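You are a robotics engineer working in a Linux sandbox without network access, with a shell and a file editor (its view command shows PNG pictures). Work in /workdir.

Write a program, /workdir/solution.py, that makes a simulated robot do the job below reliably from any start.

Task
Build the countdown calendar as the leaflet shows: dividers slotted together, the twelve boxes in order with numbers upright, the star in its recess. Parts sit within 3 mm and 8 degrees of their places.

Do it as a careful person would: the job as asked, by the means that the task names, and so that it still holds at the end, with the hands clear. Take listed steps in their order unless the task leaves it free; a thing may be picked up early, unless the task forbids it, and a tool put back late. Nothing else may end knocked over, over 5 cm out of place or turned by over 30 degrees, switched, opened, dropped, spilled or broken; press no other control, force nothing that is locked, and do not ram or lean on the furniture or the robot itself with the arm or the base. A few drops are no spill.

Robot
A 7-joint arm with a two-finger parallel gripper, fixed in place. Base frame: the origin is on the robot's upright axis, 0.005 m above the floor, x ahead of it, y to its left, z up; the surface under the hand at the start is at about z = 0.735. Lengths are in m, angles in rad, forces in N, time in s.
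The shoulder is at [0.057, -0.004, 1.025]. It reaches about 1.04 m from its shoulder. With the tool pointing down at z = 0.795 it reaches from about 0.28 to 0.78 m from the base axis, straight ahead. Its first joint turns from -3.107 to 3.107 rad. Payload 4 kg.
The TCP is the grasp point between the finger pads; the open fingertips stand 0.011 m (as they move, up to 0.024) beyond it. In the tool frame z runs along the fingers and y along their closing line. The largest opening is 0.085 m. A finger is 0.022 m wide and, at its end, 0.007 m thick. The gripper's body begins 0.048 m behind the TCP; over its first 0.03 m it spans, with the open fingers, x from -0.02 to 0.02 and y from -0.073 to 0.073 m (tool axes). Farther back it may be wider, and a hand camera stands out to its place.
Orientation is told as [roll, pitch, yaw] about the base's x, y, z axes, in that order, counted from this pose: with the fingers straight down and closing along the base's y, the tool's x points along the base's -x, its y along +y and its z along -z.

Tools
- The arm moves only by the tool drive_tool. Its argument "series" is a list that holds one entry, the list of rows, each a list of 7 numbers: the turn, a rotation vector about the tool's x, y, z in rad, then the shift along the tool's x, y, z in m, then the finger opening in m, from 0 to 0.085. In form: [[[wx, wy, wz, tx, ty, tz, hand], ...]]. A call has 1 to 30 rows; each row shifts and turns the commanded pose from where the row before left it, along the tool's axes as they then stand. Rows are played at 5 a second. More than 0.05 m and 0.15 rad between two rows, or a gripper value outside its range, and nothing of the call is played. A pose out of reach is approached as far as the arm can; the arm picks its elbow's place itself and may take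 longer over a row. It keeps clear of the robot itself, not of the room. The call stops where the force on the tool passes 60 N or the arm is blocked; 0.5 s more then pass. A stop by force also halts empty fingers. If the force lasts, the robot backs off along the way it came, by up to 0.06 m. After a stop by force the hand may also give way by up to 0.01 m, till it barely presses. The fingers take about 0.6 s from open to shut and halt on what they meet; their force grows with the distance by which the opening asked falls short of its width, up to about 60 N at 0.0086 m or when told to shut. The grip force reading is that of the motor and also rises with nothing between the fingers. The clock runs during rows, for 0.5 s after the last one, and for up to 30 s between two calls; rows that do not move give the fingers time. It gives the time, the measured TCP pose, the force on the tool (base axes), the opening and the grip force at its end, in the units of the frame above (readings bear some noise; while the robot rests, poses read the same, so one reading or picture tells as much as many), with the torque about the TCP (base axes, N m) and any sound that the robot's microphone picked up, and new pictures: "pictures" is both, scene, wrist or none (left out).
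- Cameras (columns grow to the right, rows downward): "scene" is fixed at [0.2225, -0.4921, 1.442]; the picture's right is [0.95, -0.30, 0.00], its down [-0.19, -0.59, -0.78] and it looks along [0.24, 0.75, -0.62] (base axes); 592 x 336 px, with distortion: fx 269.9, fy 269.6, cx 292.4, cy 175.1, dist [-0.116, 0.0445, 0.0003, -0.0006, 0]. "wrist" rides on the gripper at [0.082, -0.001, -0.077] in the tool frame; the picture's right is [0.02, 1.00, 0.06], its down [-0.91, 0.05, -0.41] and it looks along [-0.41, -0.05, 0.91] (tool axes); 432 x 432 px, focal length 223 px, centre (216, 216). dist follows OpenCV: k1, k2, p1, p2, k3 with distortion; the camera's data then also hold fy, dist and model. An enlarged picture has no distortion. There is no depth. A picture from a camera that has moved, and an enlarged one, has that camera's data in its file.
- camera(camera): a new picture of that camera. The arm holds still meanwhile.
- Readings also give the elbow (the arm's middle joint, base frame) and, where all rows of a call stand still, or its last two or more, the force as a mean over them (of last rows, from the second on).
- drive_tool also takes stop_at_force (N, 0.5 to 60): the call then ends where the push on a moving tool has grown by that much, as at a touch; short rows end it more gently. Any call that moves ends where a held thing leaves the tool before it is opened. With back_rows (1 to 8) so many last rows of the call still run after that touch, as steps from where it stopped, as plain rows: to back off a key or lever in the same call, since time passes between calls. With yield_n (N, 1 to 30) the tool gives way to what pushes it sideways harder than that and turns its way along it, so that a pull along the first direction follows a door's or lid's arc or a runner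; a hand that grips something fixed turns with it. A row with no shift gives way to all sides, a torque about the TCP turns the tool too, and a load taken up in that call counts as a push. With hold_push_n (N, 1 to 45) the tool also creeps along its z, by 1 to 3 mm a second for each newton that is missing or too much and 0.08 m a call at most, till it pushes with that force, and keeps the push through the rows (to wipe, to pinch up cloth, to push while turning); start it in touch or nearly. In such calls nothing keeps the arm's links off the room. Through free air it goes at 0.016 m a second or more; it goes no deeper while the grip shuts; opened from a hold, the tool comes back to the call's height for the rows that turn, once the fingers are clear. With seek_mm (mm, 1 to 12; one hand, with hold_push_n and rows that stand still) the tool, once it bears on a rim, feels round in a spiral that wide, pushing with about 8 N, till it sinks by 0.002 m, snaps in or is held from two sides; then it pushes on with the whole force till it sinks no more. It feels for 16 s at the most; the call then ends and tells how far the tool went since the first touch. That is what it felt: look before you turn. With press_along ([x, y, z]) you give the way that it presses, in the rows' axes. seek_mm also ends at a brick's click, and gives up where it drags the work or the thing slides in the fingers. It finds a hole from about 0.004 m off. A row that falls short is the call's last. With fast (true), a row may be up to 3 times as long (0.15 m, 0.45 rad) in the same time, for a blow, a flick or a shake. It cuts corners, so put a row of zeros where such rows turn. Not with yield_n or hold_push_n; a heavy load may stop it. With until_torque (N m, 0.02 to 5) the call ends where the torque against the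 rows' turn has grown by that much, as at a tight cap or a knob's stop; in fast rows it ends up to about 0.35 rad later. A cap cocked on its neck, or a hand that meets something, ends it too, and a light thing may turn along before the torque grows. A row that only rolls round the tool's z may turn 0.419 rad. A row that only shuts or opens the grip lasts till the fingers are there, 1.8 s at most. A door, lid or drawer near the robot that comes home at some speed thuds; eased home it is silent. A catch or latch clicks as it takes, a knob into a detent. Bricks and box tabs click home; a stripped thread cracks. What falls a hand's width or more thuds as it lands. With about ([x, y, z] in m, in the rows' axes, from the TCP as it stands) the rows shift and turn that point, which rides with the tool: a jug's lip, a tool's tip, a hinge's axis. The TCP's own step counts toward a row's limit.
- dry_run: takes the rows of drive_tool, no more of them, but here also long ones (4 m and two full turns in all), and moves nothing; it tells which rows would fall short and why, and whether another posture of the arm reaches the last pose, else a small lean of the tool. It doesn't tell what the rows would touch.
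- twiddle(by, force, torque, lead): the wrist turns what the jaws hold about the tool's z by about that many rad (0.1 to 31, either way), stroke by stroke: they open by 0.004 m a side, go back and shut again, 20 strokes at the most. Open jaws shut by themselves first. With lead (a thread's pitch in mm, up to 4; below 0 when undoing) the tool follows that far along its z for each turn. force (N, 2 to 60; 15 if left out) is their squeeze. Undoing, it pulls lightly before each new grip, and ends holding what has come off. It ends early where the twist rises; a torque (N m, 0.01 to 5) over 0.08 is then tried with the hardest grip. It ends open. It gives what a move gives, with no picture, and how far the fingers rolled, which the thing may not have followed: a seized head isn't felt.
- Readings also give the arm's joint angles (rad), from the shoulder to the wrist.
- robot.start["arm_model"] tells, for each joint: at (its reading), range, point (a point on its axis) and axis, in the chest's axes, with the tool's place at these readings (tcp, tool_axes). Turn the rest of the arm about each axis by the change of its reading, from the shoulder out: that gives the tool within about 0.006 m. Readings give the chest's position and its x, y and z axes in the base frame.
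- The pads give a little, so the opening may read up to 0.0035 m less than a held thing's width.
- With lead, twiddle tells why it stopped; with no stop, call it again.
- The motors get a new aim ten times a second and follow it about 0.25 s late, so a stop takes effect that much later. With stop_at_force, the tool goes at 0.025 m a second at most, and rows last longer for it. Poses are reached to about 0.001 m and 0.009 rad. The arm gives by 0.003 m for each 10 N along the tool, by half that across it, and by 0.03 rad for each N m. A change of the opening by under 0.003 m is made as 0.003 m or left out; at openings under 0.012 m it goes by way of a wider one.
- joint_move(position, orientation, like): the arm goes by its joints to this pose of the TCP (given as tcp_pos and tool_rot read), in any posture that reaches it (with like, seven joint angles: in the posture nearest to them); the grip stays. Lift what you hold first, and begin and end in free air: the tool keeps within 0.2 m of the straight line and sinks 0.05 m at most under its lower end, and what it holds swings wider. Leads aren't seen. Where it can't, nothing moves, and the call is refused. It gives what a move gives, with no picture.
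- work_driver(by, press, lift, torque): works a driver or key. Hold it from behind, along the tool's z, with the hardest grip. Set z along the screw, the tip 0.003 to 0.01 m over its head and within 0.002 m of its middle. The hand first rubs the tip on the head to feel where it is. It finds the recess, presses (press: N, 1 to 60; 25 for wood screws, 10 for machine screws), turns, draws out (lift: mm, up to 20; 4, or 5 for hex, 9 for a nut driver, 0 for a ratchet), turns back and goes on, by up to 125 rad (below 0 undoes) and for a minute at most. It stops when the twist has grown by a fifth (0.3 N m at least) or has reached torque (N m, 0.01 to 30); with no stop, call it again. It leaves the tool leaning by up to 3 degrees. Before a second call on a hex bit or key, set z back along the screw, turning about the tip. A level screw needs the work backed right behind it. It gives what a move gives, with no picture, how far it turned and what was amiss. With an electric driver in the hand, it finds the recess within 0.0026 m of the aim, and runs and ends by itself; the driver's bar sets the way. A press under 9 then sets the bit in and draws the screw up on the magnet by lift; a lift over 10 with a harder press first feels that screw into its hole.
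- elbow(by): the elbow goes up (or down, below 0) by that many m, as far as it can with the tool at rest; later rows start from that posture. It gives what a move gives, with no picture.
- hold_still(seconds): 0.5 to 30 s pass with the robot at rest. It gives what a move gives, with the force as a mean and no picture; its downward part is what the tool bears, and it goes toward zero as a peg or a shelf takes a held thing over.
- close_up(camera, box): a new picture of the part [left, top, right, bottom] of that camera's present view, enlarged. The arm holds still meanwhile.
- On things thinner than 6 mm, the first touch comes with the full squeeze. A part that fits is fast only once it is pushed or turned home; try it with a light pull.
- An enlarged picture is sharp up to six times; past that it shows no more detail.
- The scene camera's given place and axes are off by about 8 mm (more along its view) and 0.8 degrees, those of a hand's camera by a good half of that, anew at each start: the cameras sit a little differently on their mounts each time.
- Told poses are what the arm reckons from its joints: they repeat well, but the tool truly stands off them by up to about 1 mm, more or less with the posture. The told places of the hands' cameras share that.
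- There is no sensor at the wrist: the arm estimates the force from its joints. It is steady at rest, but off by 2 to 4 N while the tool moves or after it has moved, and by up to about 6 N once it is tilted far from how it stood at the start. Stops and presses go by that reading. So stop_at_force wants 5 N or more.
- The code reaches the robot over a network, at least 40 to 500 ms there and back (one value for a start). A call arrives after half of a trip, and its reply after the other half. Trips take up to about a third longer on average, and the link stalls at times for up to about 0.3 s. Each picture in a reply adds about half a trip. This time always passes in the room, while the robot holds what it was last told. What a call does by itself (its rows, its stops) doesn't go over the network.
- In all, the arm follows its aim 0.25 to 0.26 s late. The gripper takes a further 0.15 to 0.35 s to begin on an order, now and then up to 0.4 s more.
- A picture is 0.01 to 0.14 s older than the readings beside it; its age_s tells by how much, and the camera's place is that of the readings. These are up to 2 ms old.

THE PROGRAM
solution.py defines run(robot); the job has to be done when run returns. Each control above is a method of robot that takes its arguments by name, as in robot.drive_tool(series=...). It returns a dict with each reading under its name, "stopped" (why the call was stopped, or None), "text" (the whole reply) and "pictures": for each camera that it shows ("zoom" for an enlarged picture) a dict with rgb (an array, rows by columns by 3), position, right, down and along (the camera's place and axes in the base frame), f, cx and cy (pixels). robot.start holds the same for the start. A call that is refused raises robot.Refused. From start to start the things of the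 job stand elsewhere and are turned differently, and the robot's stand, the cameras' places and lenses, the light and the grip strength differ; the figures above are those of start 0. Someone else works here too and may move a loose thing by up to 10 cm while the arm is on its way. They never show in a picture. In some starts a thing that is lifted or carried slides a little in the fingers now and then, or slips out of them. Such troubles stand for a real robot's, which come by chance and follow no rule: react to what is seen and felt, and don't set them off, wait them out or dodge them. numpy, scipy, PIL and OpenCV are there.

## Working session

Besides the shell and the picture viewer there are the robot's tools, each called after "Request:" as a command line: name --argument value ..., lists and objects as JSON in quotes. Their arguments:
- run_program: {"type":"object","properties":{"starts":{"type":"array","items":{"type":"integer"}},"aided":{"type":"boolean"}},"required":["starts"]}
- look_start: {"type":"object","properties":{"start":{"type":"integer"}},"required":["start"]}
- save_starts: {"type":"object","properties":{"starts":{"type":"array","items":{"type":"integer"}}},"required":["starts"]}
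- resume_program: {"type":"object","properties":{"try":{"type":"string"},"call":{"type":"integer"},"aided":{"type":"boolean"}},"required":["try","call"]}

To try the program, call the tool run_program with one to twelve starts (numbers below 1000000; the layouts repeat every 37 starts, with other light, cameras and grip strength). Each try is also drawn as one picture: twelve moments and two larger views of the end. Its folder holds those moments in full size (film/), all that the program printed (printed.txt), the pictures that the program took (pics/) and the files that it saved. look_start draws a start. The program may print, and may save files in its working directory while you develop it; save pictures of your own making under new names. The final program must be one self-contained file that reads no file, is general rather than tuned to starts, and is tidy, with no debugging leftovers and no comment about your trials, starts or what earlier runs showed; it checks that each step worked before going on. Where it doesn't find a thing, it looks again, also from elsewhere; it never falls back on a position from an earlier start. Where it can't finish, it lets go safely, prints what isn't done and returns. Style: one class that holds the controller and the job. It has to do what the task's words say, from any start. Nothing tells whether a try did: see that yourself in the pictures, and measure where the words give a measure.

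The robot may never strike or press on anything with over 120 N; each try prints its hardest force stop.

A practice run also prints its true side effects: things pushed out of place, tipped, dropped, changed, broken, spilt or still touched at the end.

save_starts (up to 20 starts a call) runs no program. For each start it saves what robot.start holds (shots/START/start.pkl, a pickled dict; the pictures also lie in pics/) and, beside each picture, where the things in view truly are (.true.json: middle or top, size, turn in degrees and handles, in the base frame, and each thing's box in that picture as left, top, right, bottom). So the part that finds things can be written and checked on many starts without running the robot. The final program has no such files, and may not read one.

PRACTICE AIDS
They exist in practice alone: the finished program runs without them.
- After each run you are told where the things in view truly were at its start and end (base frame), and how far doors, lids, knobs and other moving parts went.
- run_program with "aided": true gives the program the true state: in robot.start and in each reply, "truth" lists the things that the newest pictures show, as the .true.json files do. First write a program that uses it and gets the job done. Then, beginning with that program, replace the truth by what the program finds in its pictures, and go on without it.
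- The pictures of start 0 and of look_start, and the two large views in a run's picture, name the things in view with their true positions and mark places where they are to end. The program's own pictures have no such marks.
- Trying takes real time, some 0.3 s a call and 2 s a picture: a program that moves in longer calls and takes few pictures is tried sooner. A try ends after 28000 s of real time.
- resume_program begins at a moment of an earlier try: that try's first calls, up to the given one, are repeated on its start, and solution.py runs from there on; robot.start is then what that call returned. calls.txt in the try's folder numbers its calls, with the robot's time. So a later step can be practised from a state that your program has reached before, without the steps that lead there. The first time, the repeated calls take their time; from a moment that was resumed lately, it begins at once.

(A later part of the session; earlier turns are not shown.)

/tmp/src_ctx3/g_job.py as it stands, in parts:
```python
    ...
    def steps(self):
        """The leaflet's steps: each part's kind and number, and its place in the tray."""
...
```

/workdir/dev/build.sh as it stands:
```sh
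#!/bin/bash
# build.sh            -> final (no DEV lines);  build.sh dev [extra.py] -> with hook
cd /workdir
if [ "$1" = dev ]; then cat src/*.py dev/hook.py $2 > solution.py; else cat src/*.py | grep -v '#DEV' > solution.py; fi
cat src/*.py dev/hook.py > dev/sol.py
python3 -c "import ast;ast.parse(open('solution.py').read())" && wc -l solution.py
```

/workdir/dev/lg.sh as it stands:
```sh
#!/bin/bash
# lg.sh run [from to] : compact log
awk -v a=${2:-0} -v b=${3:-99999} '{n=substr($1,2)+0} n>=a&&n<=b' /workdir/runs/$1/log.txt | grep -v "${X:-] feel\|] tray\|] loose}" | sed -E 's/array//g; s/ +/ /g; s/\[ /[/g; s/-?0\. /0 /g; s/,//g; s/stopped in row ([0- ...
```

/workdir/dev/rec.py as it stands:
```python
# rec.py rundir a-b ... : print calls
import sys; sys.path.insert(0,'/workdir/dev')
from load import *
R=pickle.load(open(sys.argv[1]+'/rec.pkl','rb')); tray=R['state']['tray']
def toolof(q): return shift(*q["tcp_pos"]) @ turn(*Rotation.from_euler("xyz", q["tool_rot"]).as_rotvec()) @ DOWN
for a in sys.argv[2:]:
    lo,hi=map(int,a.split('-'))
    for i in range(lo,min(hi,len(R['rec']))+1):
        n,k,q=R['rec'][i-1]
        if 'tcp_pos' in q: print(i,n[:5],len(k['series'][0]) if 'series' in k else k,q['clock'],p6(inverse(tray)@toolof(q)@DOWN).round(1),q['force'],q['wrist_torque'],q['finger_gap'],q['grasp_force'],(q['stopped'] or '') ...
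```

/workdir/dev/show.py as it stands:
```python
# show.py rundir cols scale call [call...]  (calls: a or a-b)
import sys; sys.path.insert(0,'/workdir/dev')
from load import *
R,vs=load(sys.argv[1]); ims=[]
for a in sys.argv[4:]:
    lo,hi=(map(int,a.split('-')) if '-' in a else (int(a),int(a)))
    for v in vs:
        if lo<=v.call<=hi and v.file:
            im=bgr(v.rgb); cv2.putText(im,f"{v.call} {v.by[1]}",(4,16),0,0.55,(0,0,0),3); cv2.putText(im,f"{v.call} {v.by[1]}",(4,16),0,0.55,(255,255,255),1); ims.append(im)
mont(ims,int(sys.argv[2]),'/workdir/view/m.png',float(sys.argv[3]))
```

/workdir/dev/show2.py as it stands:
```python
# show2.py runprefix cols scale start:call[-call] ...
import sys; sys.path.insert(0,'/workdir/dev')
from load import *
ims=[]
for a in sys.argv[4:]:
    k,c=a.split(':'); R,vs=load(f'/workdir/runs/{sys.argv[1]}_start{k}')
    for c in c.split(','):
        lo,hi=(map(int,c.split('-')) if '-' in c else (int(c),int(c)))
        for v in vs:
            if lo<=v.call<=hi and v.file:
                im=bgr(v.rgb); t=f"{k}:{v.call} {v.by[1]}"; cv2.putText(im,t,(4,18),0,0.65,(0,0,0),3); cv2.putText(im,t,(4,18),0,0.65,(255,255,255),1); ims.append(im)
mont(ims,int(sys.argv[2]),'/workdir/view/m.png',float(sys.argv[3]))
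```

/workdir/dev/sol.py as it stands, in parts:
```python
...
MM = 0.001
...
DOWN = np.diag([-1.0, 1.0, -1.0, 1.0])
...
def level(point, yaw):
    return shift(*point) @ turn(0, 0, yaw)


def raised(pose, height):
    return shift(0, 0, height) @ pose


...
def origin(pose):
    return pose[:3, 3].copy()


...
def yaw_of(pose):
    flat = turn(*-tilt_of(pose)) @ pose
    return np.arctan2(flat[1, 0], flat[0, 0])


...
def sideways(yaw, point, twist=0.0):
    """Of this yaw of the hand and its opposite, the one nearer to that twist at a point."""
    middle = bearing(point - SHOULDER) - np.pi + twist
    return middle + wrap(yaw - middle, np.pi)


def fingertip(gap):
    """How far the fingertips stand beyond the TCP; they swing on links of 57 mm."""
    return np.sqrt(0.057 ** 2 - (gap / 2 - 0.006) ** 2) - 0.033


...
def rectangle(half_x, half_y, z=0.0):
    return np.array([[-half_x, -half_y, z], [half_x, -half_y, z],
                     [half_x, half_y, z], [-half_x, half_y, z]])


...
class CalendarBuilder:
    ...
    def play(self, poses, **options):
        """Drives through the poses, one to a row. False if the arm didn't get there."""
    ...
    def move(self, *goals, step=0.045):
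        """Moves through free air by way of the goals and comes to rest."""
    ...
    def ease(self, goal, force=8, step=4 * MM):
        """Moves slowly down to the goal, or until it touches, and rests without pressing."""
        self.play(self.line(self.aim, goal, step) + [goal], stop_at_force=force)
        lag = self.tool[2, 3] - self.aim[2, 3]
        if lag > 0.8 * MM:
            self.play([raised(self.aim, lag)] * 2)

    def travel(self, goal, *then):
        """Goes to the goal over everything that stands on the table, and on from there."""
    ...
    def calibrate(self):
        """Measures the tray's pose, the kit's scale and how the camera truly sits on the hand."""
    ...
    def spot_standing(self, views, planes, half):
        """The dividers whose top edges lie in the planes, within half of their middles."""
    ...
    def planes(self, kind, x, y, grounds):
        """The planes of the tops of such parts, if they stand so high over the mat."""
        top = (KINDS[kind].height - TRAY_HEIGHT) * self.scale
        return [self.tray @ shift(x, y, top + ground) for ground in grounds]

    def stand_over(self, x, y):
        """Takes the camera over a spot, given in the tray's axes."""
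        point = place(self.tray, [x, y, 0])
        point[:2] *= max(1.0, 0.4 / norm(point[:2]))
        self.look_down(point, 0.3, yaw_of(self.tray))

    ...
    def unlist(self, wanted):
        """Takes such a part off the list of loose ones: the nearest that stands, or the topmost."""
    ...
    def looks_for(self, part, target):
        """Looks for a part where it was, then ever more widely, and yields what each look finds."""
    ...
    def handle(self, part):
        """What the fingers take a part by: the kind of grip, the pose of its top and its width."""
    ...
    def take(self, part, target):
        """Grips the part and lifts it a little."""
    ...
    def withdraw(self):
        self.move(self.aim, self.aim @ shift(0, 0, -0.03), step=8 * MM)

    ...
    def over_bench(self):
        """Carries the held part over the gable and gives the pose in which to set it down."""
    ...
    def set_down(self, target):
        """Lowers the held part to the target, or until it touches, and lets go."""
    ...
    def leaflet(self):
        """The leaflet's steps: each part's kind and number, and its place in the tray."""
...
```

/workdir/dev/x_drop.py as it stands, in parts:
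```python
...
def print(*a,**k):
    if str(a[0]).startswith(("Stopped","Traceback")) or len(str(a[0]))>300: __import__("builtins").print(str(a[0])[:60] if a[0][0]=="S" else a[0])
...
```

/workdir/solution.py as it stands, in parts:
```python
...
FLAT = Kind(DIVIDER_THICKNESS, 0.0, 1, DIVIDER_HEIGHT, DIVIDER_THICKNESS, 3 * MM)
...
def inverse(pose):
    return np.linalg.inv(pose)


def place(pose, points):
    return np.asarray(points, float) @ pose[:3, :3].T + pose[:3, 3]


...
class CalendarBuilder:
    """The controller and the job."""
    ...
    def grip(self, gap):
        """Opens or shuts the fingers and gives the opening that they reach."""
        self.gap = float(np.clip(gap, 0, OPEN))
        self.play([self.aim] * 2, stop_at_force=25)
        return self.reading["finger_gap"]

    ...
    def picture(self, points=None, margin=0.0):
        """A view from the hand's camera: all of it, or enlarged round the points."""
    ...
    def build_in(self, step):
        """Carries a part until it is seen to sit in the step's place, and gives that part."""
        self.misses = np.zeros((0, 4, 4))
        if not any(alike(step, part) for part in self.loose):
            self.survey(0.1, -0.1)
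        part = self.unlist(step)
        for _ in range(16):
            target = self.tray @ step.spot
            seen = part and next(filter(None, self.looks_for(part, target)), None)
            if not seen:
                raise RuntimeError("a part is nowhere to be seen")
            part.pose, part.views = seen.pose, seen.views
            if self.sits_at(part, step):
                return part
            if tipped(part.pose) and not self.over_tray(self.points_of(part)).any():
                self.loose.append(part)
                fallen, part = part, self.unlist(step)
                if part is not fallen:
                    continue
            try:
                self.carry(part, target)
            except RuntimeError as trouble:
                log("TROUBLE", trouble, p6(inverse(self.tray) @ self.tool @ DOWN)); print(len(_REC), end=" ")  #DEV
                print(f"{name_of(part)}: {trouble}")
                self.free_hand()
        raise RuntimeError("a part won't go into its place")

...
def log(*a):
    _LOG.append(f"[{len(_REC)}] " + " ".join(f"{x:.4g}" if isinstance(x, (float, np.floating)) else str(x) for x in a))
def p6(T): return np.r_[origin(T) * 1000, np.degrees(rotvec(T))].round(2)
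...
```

View /workdir/view/m.png

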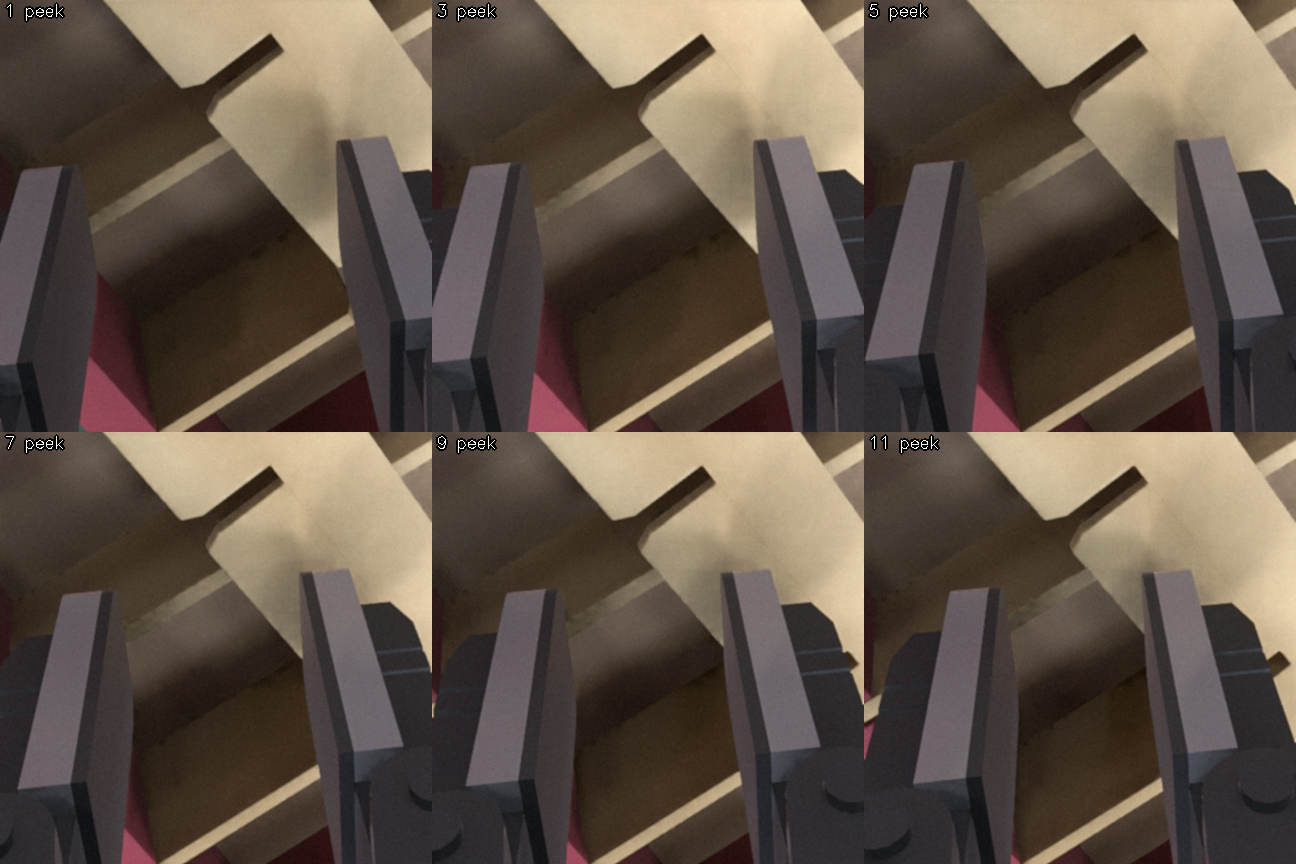

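```bash
cd /workdir && cat > /tmp/peek.py <<'EOF'
_co=CalendarBuilder.close_on
def _c(b,part,kind,top,width):
    if kind is not FLAT: return _co(b,part,kind,top,width)
    def peek():
        b.picture(place(b.tool,[0,0,0.02]),0.03); log("g",b.gap,b.reading["finger_gap"],b.reading["grasp_force"],b.reading["force"],p6(inverse(b.tray)@b.tool)[:3],b.reading["clock"])
    peek(); b.grip(width+0.002); peek()
    try: _co(b,part,kind,top,width)
    finally: peek()
CalendarBuilder.close_on=_c
EOF
cat /tmp/xd.py /tmp/peek.py > /tmp/xd2.py; dev/build.sh dev /tmp/xd2.py; sed -i 's/for _ in range(16):/for _ in range(7):/' solution.py
```

```text
1686 solution.py
```

Request:
run_program --starts '[93,86,40,44]'

```text
start 93: the program ran to its end; ended at 472 s after 295 calls; force stops 0; side effects: count short was dropped, not set down; picture: runs/025_start93/film.png
truly, at the start (base frame, m): long divider middle [0.393, 0.604, 0.767], turned 131.0 degrees; long divider middle [0.454, 0.632, 0.767], turned 128.0 degrees; short divider middle [0.667, 0.268, 0.767], turned 130.0 degrees; short divider middle [0.686, 0.291, 0.767], turned 131.0 degrees; short divider middle [0.718, 0.318, 0.767], turned 131.0 degrees; green countdown box middle [0.568, 0.149, 0.772], turned 125.0 degrees; white countdown box middle [0.415, 0.307, 0.772], turned 5.0 degrees; gold countdown box middle [0.309, 0.594, 0.772], turned 98.0 degrees; pink countdown box middle [0.336, 0.39, 0.772], turned -136.0 degrees; blue countdown box middle [0.392, 0.497, 0.772], turned 17.0 degrees; red countdown box middle [0.603, 0.213, 0.772], turned 114.0 degrees; teal countdown box middle [0.174, 0.516, 0.77], turned -37.0 degrees; cream countdown box middle [0.816, 0.276, 0.767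], turned 58.0 degrees; yellow countdown box middle [0.285, 0.532, 0.772], turned -123.0 degrees; purple countdown box middle [0.533, 0.243, 0.772], turned -55.0 degrees; silver countdown box middle [0.324, 0.457, 0.772], turned 103.0 degrees
truly, at the end (base frame, m): long divider middle [0.509, 0.415, 0.77], turned 131.0 degrees; long divider middle [0.478, 0.388, 0.77], turned 131.0 degrees; short divider middle [0.467, 0.432, 0.77], turned -139.0 degrees; short divider middle [0.52, 0.37, 0.77], turned -139.0 degrees; short divider middle [0.692, 0.317, 0.758], turned 131.0 degrees; green countdown box middle [0.568, 0.149, 0.772], turned 125.0 degrees; white countdown box middle [0.415, 0.307, 0.772], turned 5.0 degrees; gold countdown box middle [0.309, 0.594, 0.772], turned 98.0 degrees; pink countdown box middle [0.337, 0.39, 0.772], turned -136.0 degrees; blue countdown box middle [0.392, 0.498, 0.772], turned 17.0 degrees; red countdown box middle [0.604, 0.214, 0.772], turned 114.0 degrees; teal countdown box middle [0.174, 0.516, 0.77], turned -37.0 degrees; cream countdown box middle [0.816, 0.276, 0.767], turned 58.0 degrees; yellow countdown box middle [0.286, 0.532, 0.772], turned -123.0 degrees; purple countdown box middle [0.534, 0.243, 0.772], turned -54.0 degrees; silver countdown box middle [0.324, 0.457, 0.772], turned 104.0 degrees
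Stopped: a part won't go into its place. Not done: short div

start 86: the program ran to its end; ended at 436 s after 254 calls; force stops 0; side effects: none; picture: runs/025_start86/film.png
truly, at the start (base frame, m): long divider middle [0.426, 0.616, 0.767], turned 132.0 degrees; long divider middle [0.446, 0.634, 0.767], turned 129.0 degrees; short divider middle [0.667, 0.255, 0.767], turned 129.0 degrees; short divider middle [0.7, 0.282, 0.767], turned 129.0 degrees; short divider middle [0.715, 0.31, 0.767], turned 133.0 degrees; green countdown box middle [0.632, 0.14, 0.773], turned 107.0 degrees; white countdown box middle [0.329, 0.608, 0.773], turned 71.0 degrees; gold countdown box middle [0.824, 0.196, 0.773], turned -92.0 degrees; pink countdown box middle [0.574, 0.172, 0.773], turned 132.0 degrees; blue countdown box middle [0.382, 0.352, 0.773], turned -154.0 degrees; red countdown box middle [0.598, 0.277, 0.773], turned -67.0 degrees; teal countdown box middle [0.24, 0.69, 0.767], turned 64.0 degrees; cream countdown box middle [0.272, 0.458, 0.773], turned -3.0 degrees; yellow countdown box middle [0.473, 0.257, 0.773], turned 78.0 degrees; purple countdown box middle [0.41, 0.523, 0.773], turned -89.0 degrees; silver countdown box middle [0.618, 0.212, 0.773], turned 107.0 degrees
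truly, at the end (base frame, m): long divider middle [0.524, 0.414, 0.771], turned 129.0 degrees; long divider middle [0.492, 0.388, 0.771], turned 129.0 degrees; short divider middle [0.515, 0.394, 0.786], turned -170.0 degrees; short divider middle [0.701, 0.282, 0.767], turned 129.0 degrees; short divider middle [0.715, 0.31, 0.767], turned 133.0 degrees; green countdown box middle [0.632, 0.14, 0.773], turned 107.0 degrees; white countdown box middle [0.329, 0.608, 0.773], turned 71.0 degrees; gold countdown box middle [0.824, 0.197, 0.773], turned -92.0 degrees; pink countdown box middle [0.575, 0.172, 0.773], turned 132.0 degrees; blue countdown box middle [0.383, 0.353, 0.773], turned -154.0 degrees; red countdown box middle [0.599, 0.278, 0.773], turned -67.0 degrees; teal countdown box middle [0.24, 0.69, 0.767], turned 64.0 degrees; cream countdown box middle [0.273, 0.458, 0.773], turned -3.0 degrees; yellow countdown box middle [0.474, 0.258, 0.773], turned 78.0 degrees; purple countdown box middle [0.411, 0.523, 0.773], turned -89.0 degrees; silver countdown box middle [0.619, 0.212, 0.773], turned 107.0 degrees
Stopped: a part won't go into its place. Not done: short div

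start 40: the program ran to its end; ended at 477 s after 305 calls; force stops 0; side effects: none; picture: runs/025_start40/film.png
truly, at the start (base frame, m): long divider middle [0.449, 0.578, 0.764], turned 122.0 degrees; long divider middle [0.495, 0.607, 0.764], turned 122.0 degrees; short divider middle [0.667, 0.178, 0.764], turned 122.0 degrees; short divider middle [0.705, 0.201, 0.764], turned 122.0 degrees; short divider middle [0.742, 0.225, 0.764], turned 122.0 degrees; green countdown box middle [0.388, 0.359, 0.77], turned 119.0 degrees; white countdown box middle [0.496, 0.137, 0.77], turned -87.0 degrees; gold countdown box middle [0.462, 0.189, 0.77], turned 115.0 degrees; pink countdown box middle [0.585, 0.022, 0.77], turned 9.0 degrees; blue countdown box middle [0.316, 0.427, 0.77], turned 119.0 degrees; red countdown box middle [0.306, 0.496, 0.77], turned 105.0 degrees; teal countdown box middle [0.239, 0.507, 0.77], turned -37.0 degrees; cream countdown box middle [0.645, -0.009, 0.77], turned -37.0 degrees; yellow countdown box middle [0.452, 0.478, 0.77], turned -23.0 degrees; purple countdown box middle [0.357, 0.535, 0.77], turned -122.0 degrees; silver countdown box middle [0.235, 0.577, 0.77], turned -144.0 degrees
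truly, at the end (base frame, m): long divider middle [0.538, 0.36, 0.768], turned 121.0 degrees; long divider middle [0.501, 0.336, 0.768], turned -59.0 degrees; short divider middle [0.579, 0.386, 0.784], turned -58.0 degrees; short divider middle [0.703, 0.2, 0.764], turned 121.0 degrees; short divider middle [0.74, 0.223, 0.764], turned 121.0 degrees; green countdown box middle [0.387, 0.359, 0.77], turned 119.0 degrees; white countdown box middle [0.494, 0.137, 0.77], turned -87.0 degrees; gold countdown box middle [0.46, 0.188, 0.77], turned 115.0 degrees; pink countdown box middle [0.583, 0.021, 0.77], turned 9.0 degrees; blue countdown box middle [0.315, 0.427, 0.77], turned 118.0 degrees; red countdown box middle [0.305, 0.496, 0.77], turned 105.0 degrees; teal countdown box middle [0.239, 0.507, 0.77], turned -38.0 degrees; cream countdown box middle [0.643, -0.01, 0.77], turned -37.0 degrees; yellow countdown box middle [0.45, 0.477, 0.77], turned -23.0 degrees; purple countdown box middle [0.357, 0.534, 0.77], turned -122.0 degrees; silver countdown box middle [0.234, 0.578, 0.77], turned -144.0 degrees
Stopped: a part won't go into its place. Not done: short div

start 44: the program ran to its end; ended at 905 s after 465 calls; force stops 0; side effects: none; picture: runs/025_start44/film.png
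truly, at the start (base frame, m): long divider middle [0.463, 0.489, 0.758], turned 120.0 degrees; long divider middle [0.493, 0.505, 0.758], turned 125.0 degrees; short divider middle [0.672, 0.082, 0.758], turned 120.0 degrees; short divider middle [0.711, 0.104, 0.758], turned 120.0 degrees; short divider middle [0.749, 0.127, 0.758], turned 121.0 degrees; green countdown box middle [0.543, -0.009, 0.764], turned -28.0 degrees; white countdown box middle [0.525, 0.101, 0.764], turned -92.0 degrees; gold countdown box middle [0.415, 0.434, 0.764], turned 65.0 degrees; pink countdown box middle [0.374, 0.272, 0.764], turned 127.0 degrees; blue countdown box middle [0.302, 0.501, 0.764], turned -146.0 degrees; red countdown box middle [0.567, -0.082, 0.764], turned 119.0 degrees; teal countdown box middle [0.264, 0.415, 0.764], turned 150.0 degrees; cream countdown box middle [0.689, -0.054, 0.764], turned -136.0 degrees; yellow countdown box middle [0.54, 0.53, 0.764], turned -60.0 degrees; purple countdown box middle [0.465, 0.097, 0.764], turned 30.0 degrees; silver countdown box middle [0.607, 0.042, 0.764], turned 15.0 degrees
truly, at the end (base frame, m): long divider middle [0.481, 0.385, 0.777], turned 116.0 degrees; long divider middle [0.59, 0.293, 0.778], turned 120.0 degrees; short divider middle [0.749, 0.127, 0.758], turned 121.0 degrees; green countdown box middle [0.543, -0.009, 0.764], turned -28.0 degrees; white countdown box middle [0.525, 0.101, 0.764], turned -92.0 degrees; gold countdown box middle [0.416, 0.434, 0.764], turned 65.0 degrees; pink countdown box middle [0.374, 0.272, 0.764], turned 127.0 degrees; blue countdown box middle [0.302, 0.501, 0.764], turned -146.0 degrees; red countdown box middle [0.567, -0.082, 0.764], turned 119.0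 degrees; teal countdown box middle [0.264, 0.415, 0.764], turned 150.0 degrees; cream countdown box middle [0.689, -0.054, 0.764], turned -136.0 degrees; yellow countdown box middle [0.54, 0.53, 0.764], turned -60.0 degrees; purple countdown box middle [0.465, 0.097, 0.764], turned 30.0 degrees; silver countdown box middle [0.607, 0.042, 0.764], turned 15.0 degrees; brown countdown box middle [0.395, 0.201, 0.764], turned 149.0 degrees; gold star middle [0.592, -0.131, 0.752], turned 131.0 degrees
Stopped: a part won't go into its place. Not done: long divi
```

```bash
cd /workdir && cat > dev/ev.py <<'EOF'
# ev.py rundirs : one compact line of events per troubled step
import sys,re
def nums(s): return [float(x) for x in re.findall(r'-?\d+\.?\d*(?:e-?\d+)?',s)]
for d in sys.argv[1:]:
    out=[];cur=None
    for l in open(d+'/log.txt'):
        m=re.match(r'\[(\d+)\] (\S+) ?(.*)',l)
        if not m: continue
        c,k,r=m.groups(); v=nums(r)
        if k=='=====': cur=[f"{r}@{c}:"]; out.append(cur)
        elif cur is None: continue
        elif k=='DROP': cur.append('DROP')
        elif k=='TROUBLE': cur.append('!'+[w for w in('slipped','missed','way','get','stuck','') if w in r][0]+c)
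        elif k=='look' and 'None' in r: cur.append('none'+c)
        elif k=='fallen': cur.append(f"f{v[0]:.1f}")
        elif k=='ground': cur.append(f"gnd{v[0]:.1f}")
        elif k=='under': cur.append(f"scoop{c}")
        elif k=='gripped': cur.append(f"G{v[1]:.0f}")
        elif k=='set': cur.append(f"set{v[2]:.1f}")
        elif k=='sunk': cur.append(f"in{v[2]:.0f}")
        elif k in('SHORT','KEY','drag','Traceback'): cur.append(k+c+(':'+r[:14] if k=='KEY' else ''))
    print(d.split('/')[-1],len(out),'steps')
    for s in out:
        if len(s)>4: print('  ',' '.join(s))
EOF
python3 dev/ev.py runs/025*
```

```text
025_start40 3 steps
   long 0@39: G30 DROP !slipped49 f0.7 gnd-1.3 G20 set-0.6 scoop81 G30 set4.3 G30 in0
   long 0@102: G30 DROP !slipped112 f0.5 gnd-0.2 G20 set0.1 scoop144 G31 set4.0 G30 in1
   short 0@167: G29 DROP !slipped177 f0.6 gnd-0.9 G0 !missed198 gnd-0.8 G1 !missed213 none219 none229 f0.6 gnd-0.3 G0 !missed242 gnd-2.1 G20 set-0.4 scoop267 G30 set6.3 G25 !missed274 none280 f0.6 gnd-2.2 G21 set0.3 Traceback304
025_start44 1 steps
   long 0@39: G24 DROP !slipped49 f0.1 none61 f0.1 none65 f0.1 none69 none73 f0.2 none83 f0.2 none87 f0.2 none91 f0.1 none101 f0.1 none105 f0.1 none109 f0.1 none119 f0.1 none123 f0.1 none127 f0.2 none137 f0.2 none141 f0.2 none145 f0.1 none155 f0.1 !way186 !way194 none200 f0.2 none210 f0.1 none214 f0.1 none218 f0.1 none228 f0.1 none232 f0.1 none236 f0.1 none246 f0.1 none250 f0.1 none254 f0.2 none264 f0.2 none268 f0.2 none272 f0.1 none282 f0.2 none286 f0.2 none290 G24 in31 in30 set0.8 none361 f0.6 gnd-0.3 G17 set-0.4 scoop391 G24 set3.5 G24 in25 in20 set5.8 none440 f0.5 gnd-0.9 G19 set-0.0 Traceback464
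025_start86 3 steps
   long 0@60: G15 DROP !slipped70 f0.7 gnd-0.5 G5 set-0.0 scoop102 G15 set4.4 G15 in-0
   short 0@124: G16 DROP !slipped134 f0.7 gnd-0.6 G0 !missed155 gnd-0.8 G4 !slipped171 f0.5 gnd-1.0 G3 !slipped193 f0.6 gnd-1.3 G4 !slipped215 f0.6 gnd-0.8 G0 !missed236 gnd-0.6 G0 !missed251 Traceback253
025_start93 5 steps
   long 0@39: G80 DROP !slipped49 f0.6 gnd-3.0 G23 set1.8 scoop81 G81 set3.7 G80 in26 in0
   long 0@104: none108 G80 set-0.1 G80 in0
   short 0@141: G80 DROP !slipped151 G80 in0
   short 0@200: G80 DROP !slipped210 f0.5 gnd-0.1 G0 !missed231 gnd-1.2 G1 !missed246 !way254 gnd1.5 G1 !missed269 gnd0.8 G1 !missed284 !way292 Traceback294
```

```bash
cd /workdir && cat dev/show2.py | head -3; for a in "025_start40 186 198" "025_start86 143 171" "025_start93 219 231"; do X="TROUBLE\|] fallen" dev/lg.sh $a | cut -c1-120; echo; done; python3 dev/show2.py runs/025_start 3 0.75 40:194-198 86:151-155 93:227-231
```

```text
# show2.py runprefix cols scale start:call[-call] ...
import sys; sys.path.insert(0,'/workdir/dev')
from load import *
[189] look short (0 0.98 ([0  0.2 -0.2 1.  0  -0.1]) ([47.  35.1 1.8 -83.1 -40.1 40.3]))
[189] grasp 0.8294 -0.6644 [0 0.09 20.44 -0.25 0 0 ] 0.03766 0.7852
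[192] ground -0.8548 -0.9536 [-0.9 -1.2 2.2]
[194] g 0.03766 0.0384 0.1 [-1.2 -1.2 0.3] [58.87 25.67 24.65] 316.9
[196] g 0.03166 0.0325 0 [-1.2 -1.2 0.3] [58.87 25.67 24.65] 318.6
[197] gripped -3.259 0 [-0.2 -1.1 3.5] [-0.57 0.09 23.49 -0.29 0.14 -0.16]
[198] g 0.02666 0.0264 0 [-0.2 -1.1 3.5] [59.02 26.28 26.65] 324.6

[146] look short (0 0.92 ([-0.3 0.5 0.1 -1.  0  0.1]) ([-5.8 10.7 1.8 53.1 -90  -89.8]))
[146] grasp 0.6027 -0.5464 [0 -0.04 20.59 0.09 0 0 ] 0.03646 0.5728
[149] ground -0.6315 -0.8745 [0.7 1.1 0.9]
[151] g 0.03646 0.0367 0.1 [0.8 1.3 -0.7] [7.12 4.1 24.65] 268.8
[153] g 0.03046 0.0307 0 [0.8 1.3 -0.6] [6.96 4.22 24.65] 270.5
[154] gripped -2.555 0.3 [0.1 0.4 1.4] [-0.42 -0.05 23.16 0 0.22 0 ]
[155] g 0.02546 0.0259 0.3 [0.1 0.4 1.4] [6.88 4.29 26.35] 272.6
[157] grasp 1.405 -0.5604 [15.87 -0.04 20.59 0.09 0 0 ] 0.03646 0.3113
[161] look short (0 0.91 ([-0.3 0  0  0  0.4 0 ]) ([-5.6 11.  1.7 53.4 -89.8 -89.6]))
[161] grasp 1.434 -0.5544 [15.87 -0.05 20.61 0.13 0 0 ] 0.03646 0.3406
[164] ground -0.815 -1.048 [1.0 -0.6 1.2]
[166] g 0.03646 0.0365 0.1 [1.1 -0.7 0.4] [-0.66 -9.92 24.05] 287.6
[168] g 0.03046 0.0305 0 [1.7 -0.2 0.1] [-0.74 -9.85 24.15] 289.5
[169] gripped -0.3568 3.7 [1.7 -0.4 2.3] [15.98 0.02 21.49 0.23 0.17 0.22]
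[170] g 0.02546 0.0281 3.7 [1.7 -0.4 2.3] [-0.74 -9.85 24.65] 295.8
[171] STOP stopped in row 3: the held thing left the tool; the commanded pose is now the measured one [0.1 0.7 -0.5] 0.0

[222] look short (0 0.81 ([0.6 1.  1.  -0.5 -1.5 1.5]) ([190.4 78.4 -17.2 66.2 -2.  0.2]))
[222] grasp 2.668 -1.446 [-52.13 2.22 22.72 -0.56 9.03 179.66] 0.03473 0
[225] ground -0.08418 -0.4383 [0.1 1.0 0.5]
[227] g 0.03473 0.0347 0.1 [-0.3 0.3 0.5] [138.58 93.91 -4.15] 386.8
[229] g 0.02873 0.0287 0 [-0.2 0.3 0.5] [138.66 93.84 -4.35] 388.3
[230] gripped -3.326 0 [-0.4 -0.5 2.9] [-51.58 2.12 25.02 -0.47 8.64 179.59]
[231] g 0.02373 0.0234 0 [-0.4 -0.5 2.9] [138.57 94.05 -3.45] 389.8
Traceback (most recent call last):
  File "/workdir/dev/show2.py", line 6, in <module>
    k,c=a.split(':'); R,vs=load(f'/workdir/runs/{sys.argv[1]}_start{k}')
                           ~~~~^^^^^^^^^^^^^^^^^^^^^^^^^^^^^^^^^^^^^^^^^
  File "/workdir/dev/load.py", line 7, in load
    R=pickle.load(open(d+'/rec.pkl','rb'))
                  ~~~~^^^^^^^^^^^^^^^^^^^
FileNotFoundError: [Errno 2] No such file or directory: '/workdir/runs/runs/025_start_start40/rec.pkl'
```

View /workdir/view/m.png

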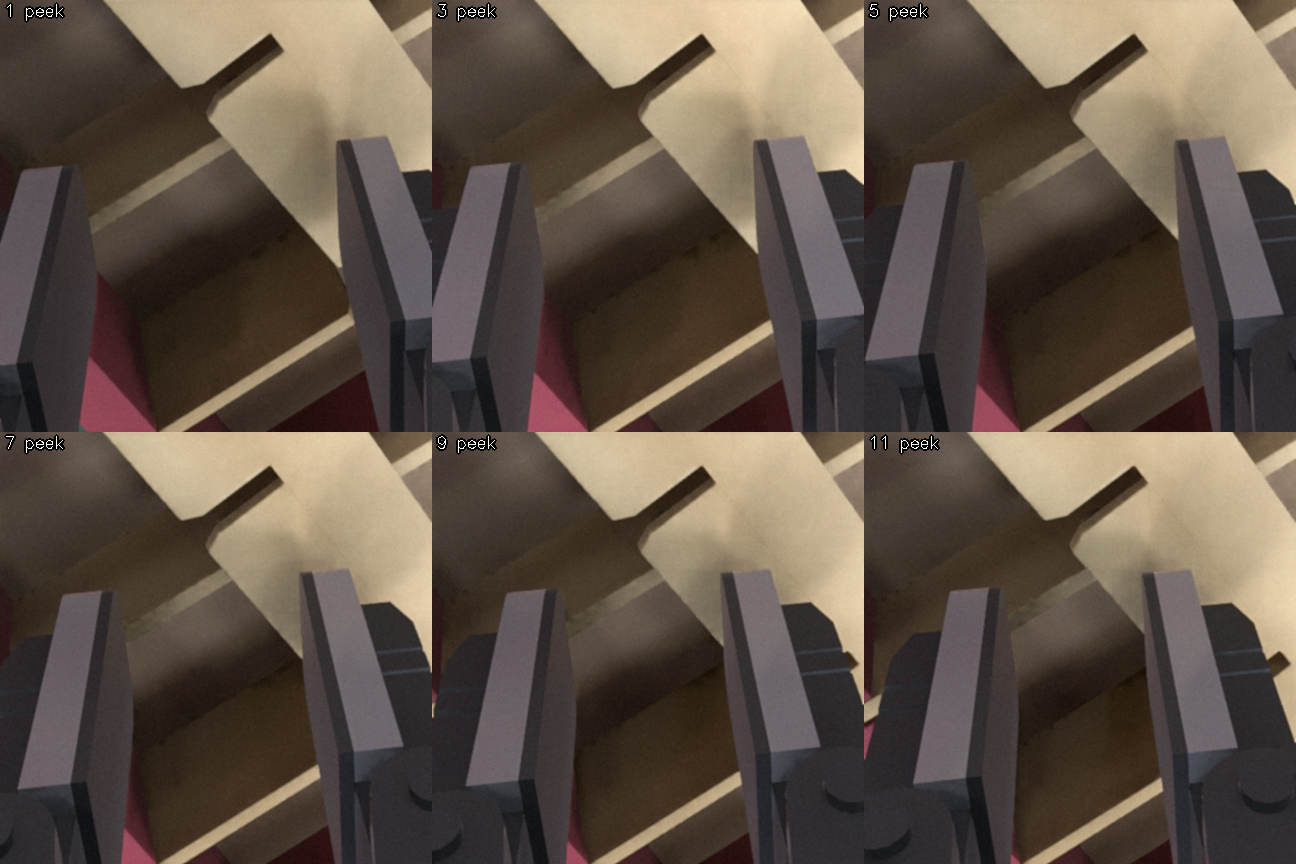

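```bash
cd /workdir && rm view/m.png; python3 dev/show2.py 025 3 0.8 40:196-196 86:153-153 93:229-229 40:198-198 86:155-155 93:231-231; grep -h -A4 "] ground" runs/025_start{40,86,93,44}/log.txt | grep -v "^--" | awk '/ground/{printf "\n%s %s",$1,$3} /] g /{printf " | z=%s",$(NF-1)} /gripped/{printf " G %s %s",$3,$4}' | sed 's/\]//g'
```

```text
[64 -1.288 | z=14.75 | z=14.85 G -0.6018 19.8 | z=14.85
[127 -0.188 | z=-9.15 | z=-8.75 G -0.482 19.7 | z=-8.55
[192 -0.8548 | z=24.65 | z=24.65 G -3.259 0 | z=26.65
[207 -0.77 | z=23.95 | z=24.15 G -2.954 0.6
[236 -0.2879 | z=24.15 | z=24.25 G -2.351 0.1
[250 -2.118 | z=21.45 | z=21.15 G -0.2143 19.7 | z=21.15
[292 -2.182 | z=23.15 | z=23.15 G -0.1479 20.9 | z=23.25
[85 -0.488 | z=24.85 | z=24.35 G -0.1605 5 | z=24.35
[149 -0.6315 | z=24.65 | z=24.65 G -2.555 0.3 | z=26.35
[164 -0.815 | z=24.05 | z=24.15 G -0.3568 3.7 | z=24.65
[186 -0.9846 | z=24.05 | z=24.15 G -0.3532 3.2 | z=24.55
[208 -1.348 | z=23.95 | z=23.95 G -0.3505 3.9 | z=25.05
[230 -0.8047 | z=24.35 | z=24.45 G -3.253 0.2 | z=24.55
[245 -0.639 | z=23.85 | z=23.75 G -2.553 0.1 | z=23.75
[63 -2.989 | z=5.85 | z=5.75 G 0.02538 22.6 | z=5.65
[225 -0.08418 | z=-4.15 | z=-4.35 G -3.326 0 | z=-3.45
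[240 -1.203 | z=-5.85 | z=-5.45 G -2.822 0.7 | z=-3.45
[263 1.514 | z=-5.45 | z=-5.35 G -2.312 1.4 | z=-3.95
[278 0.7973 | z=-5.35 | z=-5.35 G -2.729 1.4 | z=-3.95
[374 -0.3278 | z=23.44 | z=23.54 G -0.3081 17.3 | z=23.54
[453 -0.8698 | z=24.74 | z=24.54 G -0.6047 18.8 | z=24.54
```

View /workdir/view/m.png

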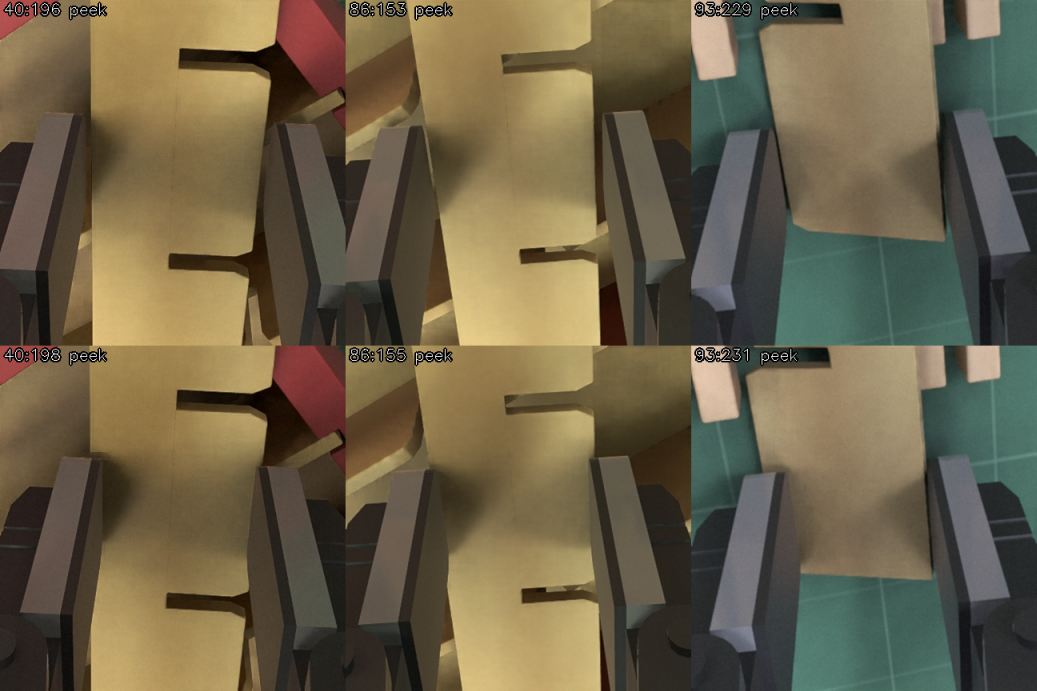

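```bash
cd /workdir && cat > /tmp/x1.py <<'EOF'
def _main(b):
    b.calibrate(); b.steps=b.leaflet()
    views=[]
    for x,y in ((0.2,-0.06),(0.2,0.16),(0.35,0.05)):
        b.stand_over(x,y); views.append(b.picture(place(b.tray, rectangle(0.14, 0.12) + [0.2, 0.08, 0])))
    b.loose=b.spot_standing(views,b.planes("short",0.2,0.08,(0,)),0.12)
    step=b.steps[2]; part=b.unlist(step); target=b.tray@step.spot
    def look():
        s=next(filter(None,b.looks_for(part,target))); part.pose,part.views=s.pose,s.views
    look(); b.take(part,target); b.held.upright=False; b.set_down(b.over_bench()); b.withdraw()
    b.slip=origin(part.pose)
    for press,mode in ((4,0),(2,0),(6,0),(0,0),(-1,1),(2,1),(0,2),(3,3)):
        look(); kind,top,width=b.handle(part)
        flip=sideways(yaw_of(top),origin(top))-yaw_of(top)
        top=level([*top[:2,3],b.tray[2,3]+3*MM*b.scale],yaw_of(top))
        grasp=top@level([0.04,0,fingertip(width)-3*MM*b.scale],flip)@DOWN; b.gap=width+6*MM
        b.travel(raised(grasp,0.02)); b.ease(raised(grasp,-2.5*MM)); g=b.tool[2,3]; f0=b.reading["force"][2]
        b.play([raised(b.aim,g-b.aim[2,3]-press*MM)]*2); z1=b.tool[2,3]; f1=b.reading["force"][2]; t=b.reading["clock"]
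        b.picture(place(b.tool,[0,0,0.02]),0.022)
        if mode==1: b.grip(width+MM); b.grip(width-2*MM)
        elif mode==2: b.gap=width-3*MM; b.play([b.aim]*6,hold_push_n=10); b.aim=b.tool
        elif mode==3: b.grip(width-6*MM)
        else: b.grip(width-3*MM)
        r=b.reading; z2=b.tool[2,3]
        b.picture(place(b.tool,[0,0,0.02]),0.022)
        b.move(raised(grasp,0.008)); r2=b.reading
        log("TRY",press,mode,"gnd",(g-b.tray[2,3])*1000,f0,"pressed",(z1-g)*1000,f1,"closed",(z2-g)*1000,r["force"][2],(r["finger_gap"]-width)*1000,r["grasp_force"],"t",r["clock"]-t,"lifted",r2["grasp_force"])
        b.ease(raised(grasp,0.001)); b.grip(width+5*MM); b.withdraw()
EOF
dev/build.sh dev /tmp/x1.py
```

```text
1682 solution.py
```

Request:
run_program --starts '[86,40]'

```text
start 86: the program ran to its end; ended at 264 s after 167 calls; force stops 0; side effects: none; picture: runs/026_start86/film.png
truly, at the start (base frame, m): long divider middle [0.426, 0.616, 0.767], turned 132.0 degrees; long divider middle [0.446, 0.634, 0.767], turned 129.0 degrees; short divider middle [0.667, 0.255, 0.767], turned 129.0 degrees; short divider middle [0.7, 0.282, 0.767], turned 129.0 degrees; short divider middle [0.715, 0.31, 0.767], turned 133.0 degrees; green countdown box middle [0.632, 0.14, 0.773], turned 107.0 degrees; white countdown box middle [0.329, 0.608, 0.773], turned 71.0 degrees; gold countdown box middle [0.824, 0.196, 0.773], turned -92.0 degrees; pink countdown box middle [0.574, 0.172, 0.773], turned 132.0 degrees; blue countdown box middle [0.382, 0.352, 0.773], turned -154.0 degrees; red countdown box middle [0.598, 0.277, 0.773], turned -67.0 degrees; teal countdown box middle [0.24, 0.69, 0.767], turned 64.0 degrees; cream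 countdown box middle [0.272, 0.458, 0.773], turned -3.0 degrees; yellow countdown box middle [0.473, 0.257, 0.773], turned 78.0 degrees; purple countdown box middle [0.41, 0.523, 0.773], turned -89.0 degrees; silver countdown box middle [0.618, 0.212, 0.773], turned 107.0 degrees
truly, at the end (base frame, m): long divider middle [0.426, 0.617, 0.767], turned 132.0 degrees; long divider middle [0.446, 0.634, 0.767], turned 129.0 degrees; short divider middle [0.569, 0.453, 0.786], turned 129.0 degrees; short divider middle [0.701, 0.282, 0.767], turned 129.0 degrees; short divider middle [0.715, 0.31, 0.767], turned 133.0 degrees; green countdown box middle [0.632, 0.14, 0.773], turned 107.0 degrees; white countdown box middle [0.329, 0.608, 0.773], turned 71.0 degrees; pink countdown box middle [0.575, 0.172, 0.773], turned 132.0 degrees; blue countdown box middle [0.383, 0.353, 0.773], turned -154.0 degrees; red countdown box middle [0.599, 0.278, 0.773], turned -67.0 degrees; teal countdown box middle [0.24, 0.69, 0.767], turned 64.0 degrees; cream countdown box middle [0.273, 0.458, 0.773], turned -3.0 degrees; yellow countdown box middle [0.474, 0.258, 0.773], turned 78.0 degrees; purple countdown box middle [0.411, 0.523, 0.773], turned -89.0 degrees; silver countdown box middle [0.619, 0.213, 0.773], turned 107.0 degrees; brown countdown box middle [0.373, 0.45, 0.773], turned 64.0 degrees

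start 40: the program ran to its end; ended at 221 s after 109 calls; force stops 0; side effects: count frame is still touched; picture: runs/026_start40/film.png
truly, at the start (base frame, m): long divider middle [0.449, 0.578, 0.764], turned 122.0 degrees; long divider middle [0.495, 0.607, 0.764], turned 122.0 degrees; short divider middle [0.667, 0.178, 0.764], turned 122.0 degrees; short divider middle [0.705, 0.201, 0.764], turned 122.0 degrees; short divider middle [0.742, 0.225, 0.764], turned 122.0 degrees; green countdown box middle [0.388, 0.359, 0.77], turned 119.0 degrees; white countdown box middle [0.496, 0.137, 0.77], turned -87.0 degrees; gold countdown box middle [0.462, 0.189, 0.77], turned 115.0 degrees; pink countdown box middle [0.585, 0.022, 0.77], turned 9.0 degrees; blue countdown box middle [0.316, 0.427, 0.77], turned 119.0 degrees; red countdown box middle [0.306, 0.496, 0.77], turned 105.0 degrees; teal countdown box middle [0.239, 0.507, 0.77], turned -37.0 degrees; cream countdown box middle [0.645, -0.009, 0.77], turned -37.0 degrees; yellow countdown box middle [0.452, 0.478, 0.77], turned -23.0 degrees; purple countdown box middle [0.357, 0.535, 0.77], turned -122.0 degrees; silver countdown box middle [0.235, 0.577, 0.77], turned -144.0 degrees
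truly, at the end (base frame, m): long divider middle [0.448, 0.578, 0.764], turned 122.0 degrees; long divider middle [0.494, 0.606, 0.764], turned 122.0 degrees; short divider middle [0.666, 0.177, 0.764], turned 122.0 degrees; short divider middle [0.704, 0.201, 0.764], turned 122.0 degrees; short divider middle [0.742, 0.224, 0.764], turned 122.0 degrees; green countdown box middle [0.387, 0.359, 0.77], turned 119.0 degrees; white countdown box middle [0.496, 0.137, 0.77], turned -87.0 degrees; gold countdown box middle [0.461, 0.188, 0.77], turned 115.0 degrees; pink countdown box middle [0.584, 0.021, 0.77], turned 9.0 degrees; blue countdown box middle [0.316, 0.427, 0.77], turned 119.0 degrees; red countdown box middle [0.305, 0.496, 0.77], turned 105.0 degrees; teal countdown box middle [0.239, 0.506, 0.77], turned -37.0 degrees; yellow countdown box middle [0.451, 0.477, 0.77], turned -23.0 degrees; purple countdown box middle [0.357, 0.534, 0.77], turned -122.0 degrees; silver countdown box middle [0.234, 0.577, 0.77], turned -144.0 degrees; brown countdown box middle [0.562, 0.081, 0.77], turned 98.0 degrees
ion.py", line 1664, in _main
    look(); b.take(part,target); b.held.upright=False; b.set_down(b.over_bench()); b.withdraw()
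            ~~~~~~^^^^^^^^^^^^^
  File "solution.py", line 1313, in take
    self.travel(leaned(grasp @ shift(0, 0, -0.05), origin(top), FULL_REACH),
    ~~~~~~~~~~~^^^^^^^^^^^^^^^^^^^^^^^^^^^^^^^^^^^^^^^^^^^^^^^^^^^^^^^^^^^^^
                grasp @ shift(0, 0, -near))
                ^^^^^^^^^^^^^^^^^^^^^^^^^^^
  File "solution.py", line 801, in travel
    raise RuntimeError("the arm doesn't get to where it should")
RuntimeError: the arm doesn't get to where it should
```

```bash
cd /workdir && grep -h "TRY\|Error" runs/026_start86/log.txt runs/026_start40/log.txt; grep "look" runs/026_start86/log.txt | head -3 | cut -c1-200
```

```text
[50] TRY 4 0 gnd 23.28 1.5 pressed -0.5 5.6 closed 1.2 6.4 -0.3206 5.4 t 6.3 lifted 0
[66] TRY 2 0 gnd 23.58 2.1 pressed -0.1 4.2 closed 1 4.2 -0.1196 4.6 t 6.3 lifted 0.1
[82] TRY 6 0 gnd 23.28 1.1 pressed -0.9 7.1 closed 0.2 9.2 -0.1139 5 t 1.9 lifted 0.4
[98] TRY 0 0 gnd 23.48 2.3 pressed 0 2.1 closed 2 2.7 -0.8253 3.5 t 6.3 lifted 0
[115] TRY -1 1 gnd 23.28 2 pressed 1.2 0.3 closed 2.3 2.4 -0.8189 2.3 t 3.1 lifted 0
[132] TRY 2 1 gnd 23.28 1.4 pressed -0.1 3.6 closed 0.5 3.6 0.386 2.8 t 3.1 lifted 0.1
[148] TRY 0 2 gnd 23.38 1.3 pressed 0 1 closed 0.3 9.7 -0.1235 4.9 t 7.1 lifted 4.7
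[163] TRY 3 3 gnd 23.38 -0.1 pressed -0.3 2.7 closed 2 5.4 -1.321 19.4 t 2.8 lifted 0.1
    raise RuntimeError("the arm doesn't get to where it should")
RuntimeError: the arm doesn't get to where it should
[24] look short (0, 0.85, array([-0.3,  0.3,  0.2,  1.1,  0. , -0. ]), array([213.6,  34.1,  -4.1,   4.8,   0. ,   0. ]))
[42] look short (0, 0.95, array([ 0.5, -0.4, -0. ,  1.8,  0. , -0. ]), array([  -0.8,   61. ,    1.1,   -1.4, -126.9,  126.4]))
[58] look short (0, 0.94, array([ 1.4, -0.2,  0.2,  0. ,  0.1,  0. ]), array([  -2.2,   60.8,    1.4,   -1.6, -126.8,  126.3]))
```

```bash
cd /workdir && grep -v "look short None\|fallen\|^ " runs/026_start40/log.txt | sed -E 's/ +/ /g' | cut -c1-190 | head -9; python3 dev/rec.py runs/026_start86 48-50 146-148 | cut -c1-150;  python3 dev/show.py runs/026_start86 3 1 47-49 146-147
```

```text
[14] calib [ 0.5199 0.3496 0.7823 -1.0177 0.9888 -0.0042 -0.0026 -0.0034 0.0028 0.0013 -0.0035] [0.97, 0.98, 0.99, 0.98, 0.98, 0.97, 0.96] 0.1573
[20] grasp 11.54 0.04888 [ 0. 0. 7.01 0. 0. 180. ] 0.01097 11.53
[106] look short (0, 0.7, array([-2.4, 7. , -3.6, 2.4, 0. , 0.3]), array([ 2.7, 61.7, -37.7, -40.5, -0.1, -0. ]))
[106] grasp 18.26 1.502 [ 0.16 -7.82 15.18 24.62 0.45 0.27] 0.006966 10.64
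[107] SHORT [ 3.48 75.39 27.95 -12.43 0.64 0.13] [ 3.4 75.8 25.15 -13.64 0.29 -0.04] [0.593, 1.372, -0.307, 0.222, 0.269, 1.794, 1.461]
[108] SHORT [ 3.48 75.39 27.95 -12.43 0.64 0.13] [ 2.61 72.99 16.65 -14.78 0.69 0.01] [0.602, 1.419, -0.297, 0.141, 0.258, 1.845, 1.477]
[109] STOP stopped in row 7: the arm was blocked (hand on something outside); the commanded pose is n [-0.1, 0.2, 4.1] 0.0288
[109] SHORT [ 3.48 75.39 27.95 -12.43 0.64 0.13] [ 3.56 71.11 5.85 -14.61 0.42 -0.14] [0.59, 1.384, -0.29, 0.255, 0.251, 1.765, 1.457]
[109] Traceback (most recent call last):
48 drive 2 101.4 [40.3 76.8 24.5  0.7 -0.2 -1.2] [0.3, 2.9, 6.4] [-0.33, -0.3, -0.11] 0.0281 5.4  
50 drive 2 102.9 [40.4 72.9 26.9 -0.6  0.3 -1.3] [0.1, 0.9, 2.0] [-0.11, -0.15, -0.04] 0.0252 0.0 stopped in row 2: the held thing left the tool; the 
146 drive 6 237.0 [38.  75.7 23.7  0.2  0.1 -1.8] [-2.2, -1.3, 9.7] [-0.05, -0.08, -0.1] 0.0283 4.9  
148 drive 2 238.5 [37.2 74.4 24.7  0.   0.1 -2. ] [0.8, 0.5, 0.5] [-0.07, 0.04, -0.08] 0.0283 4.7  
```

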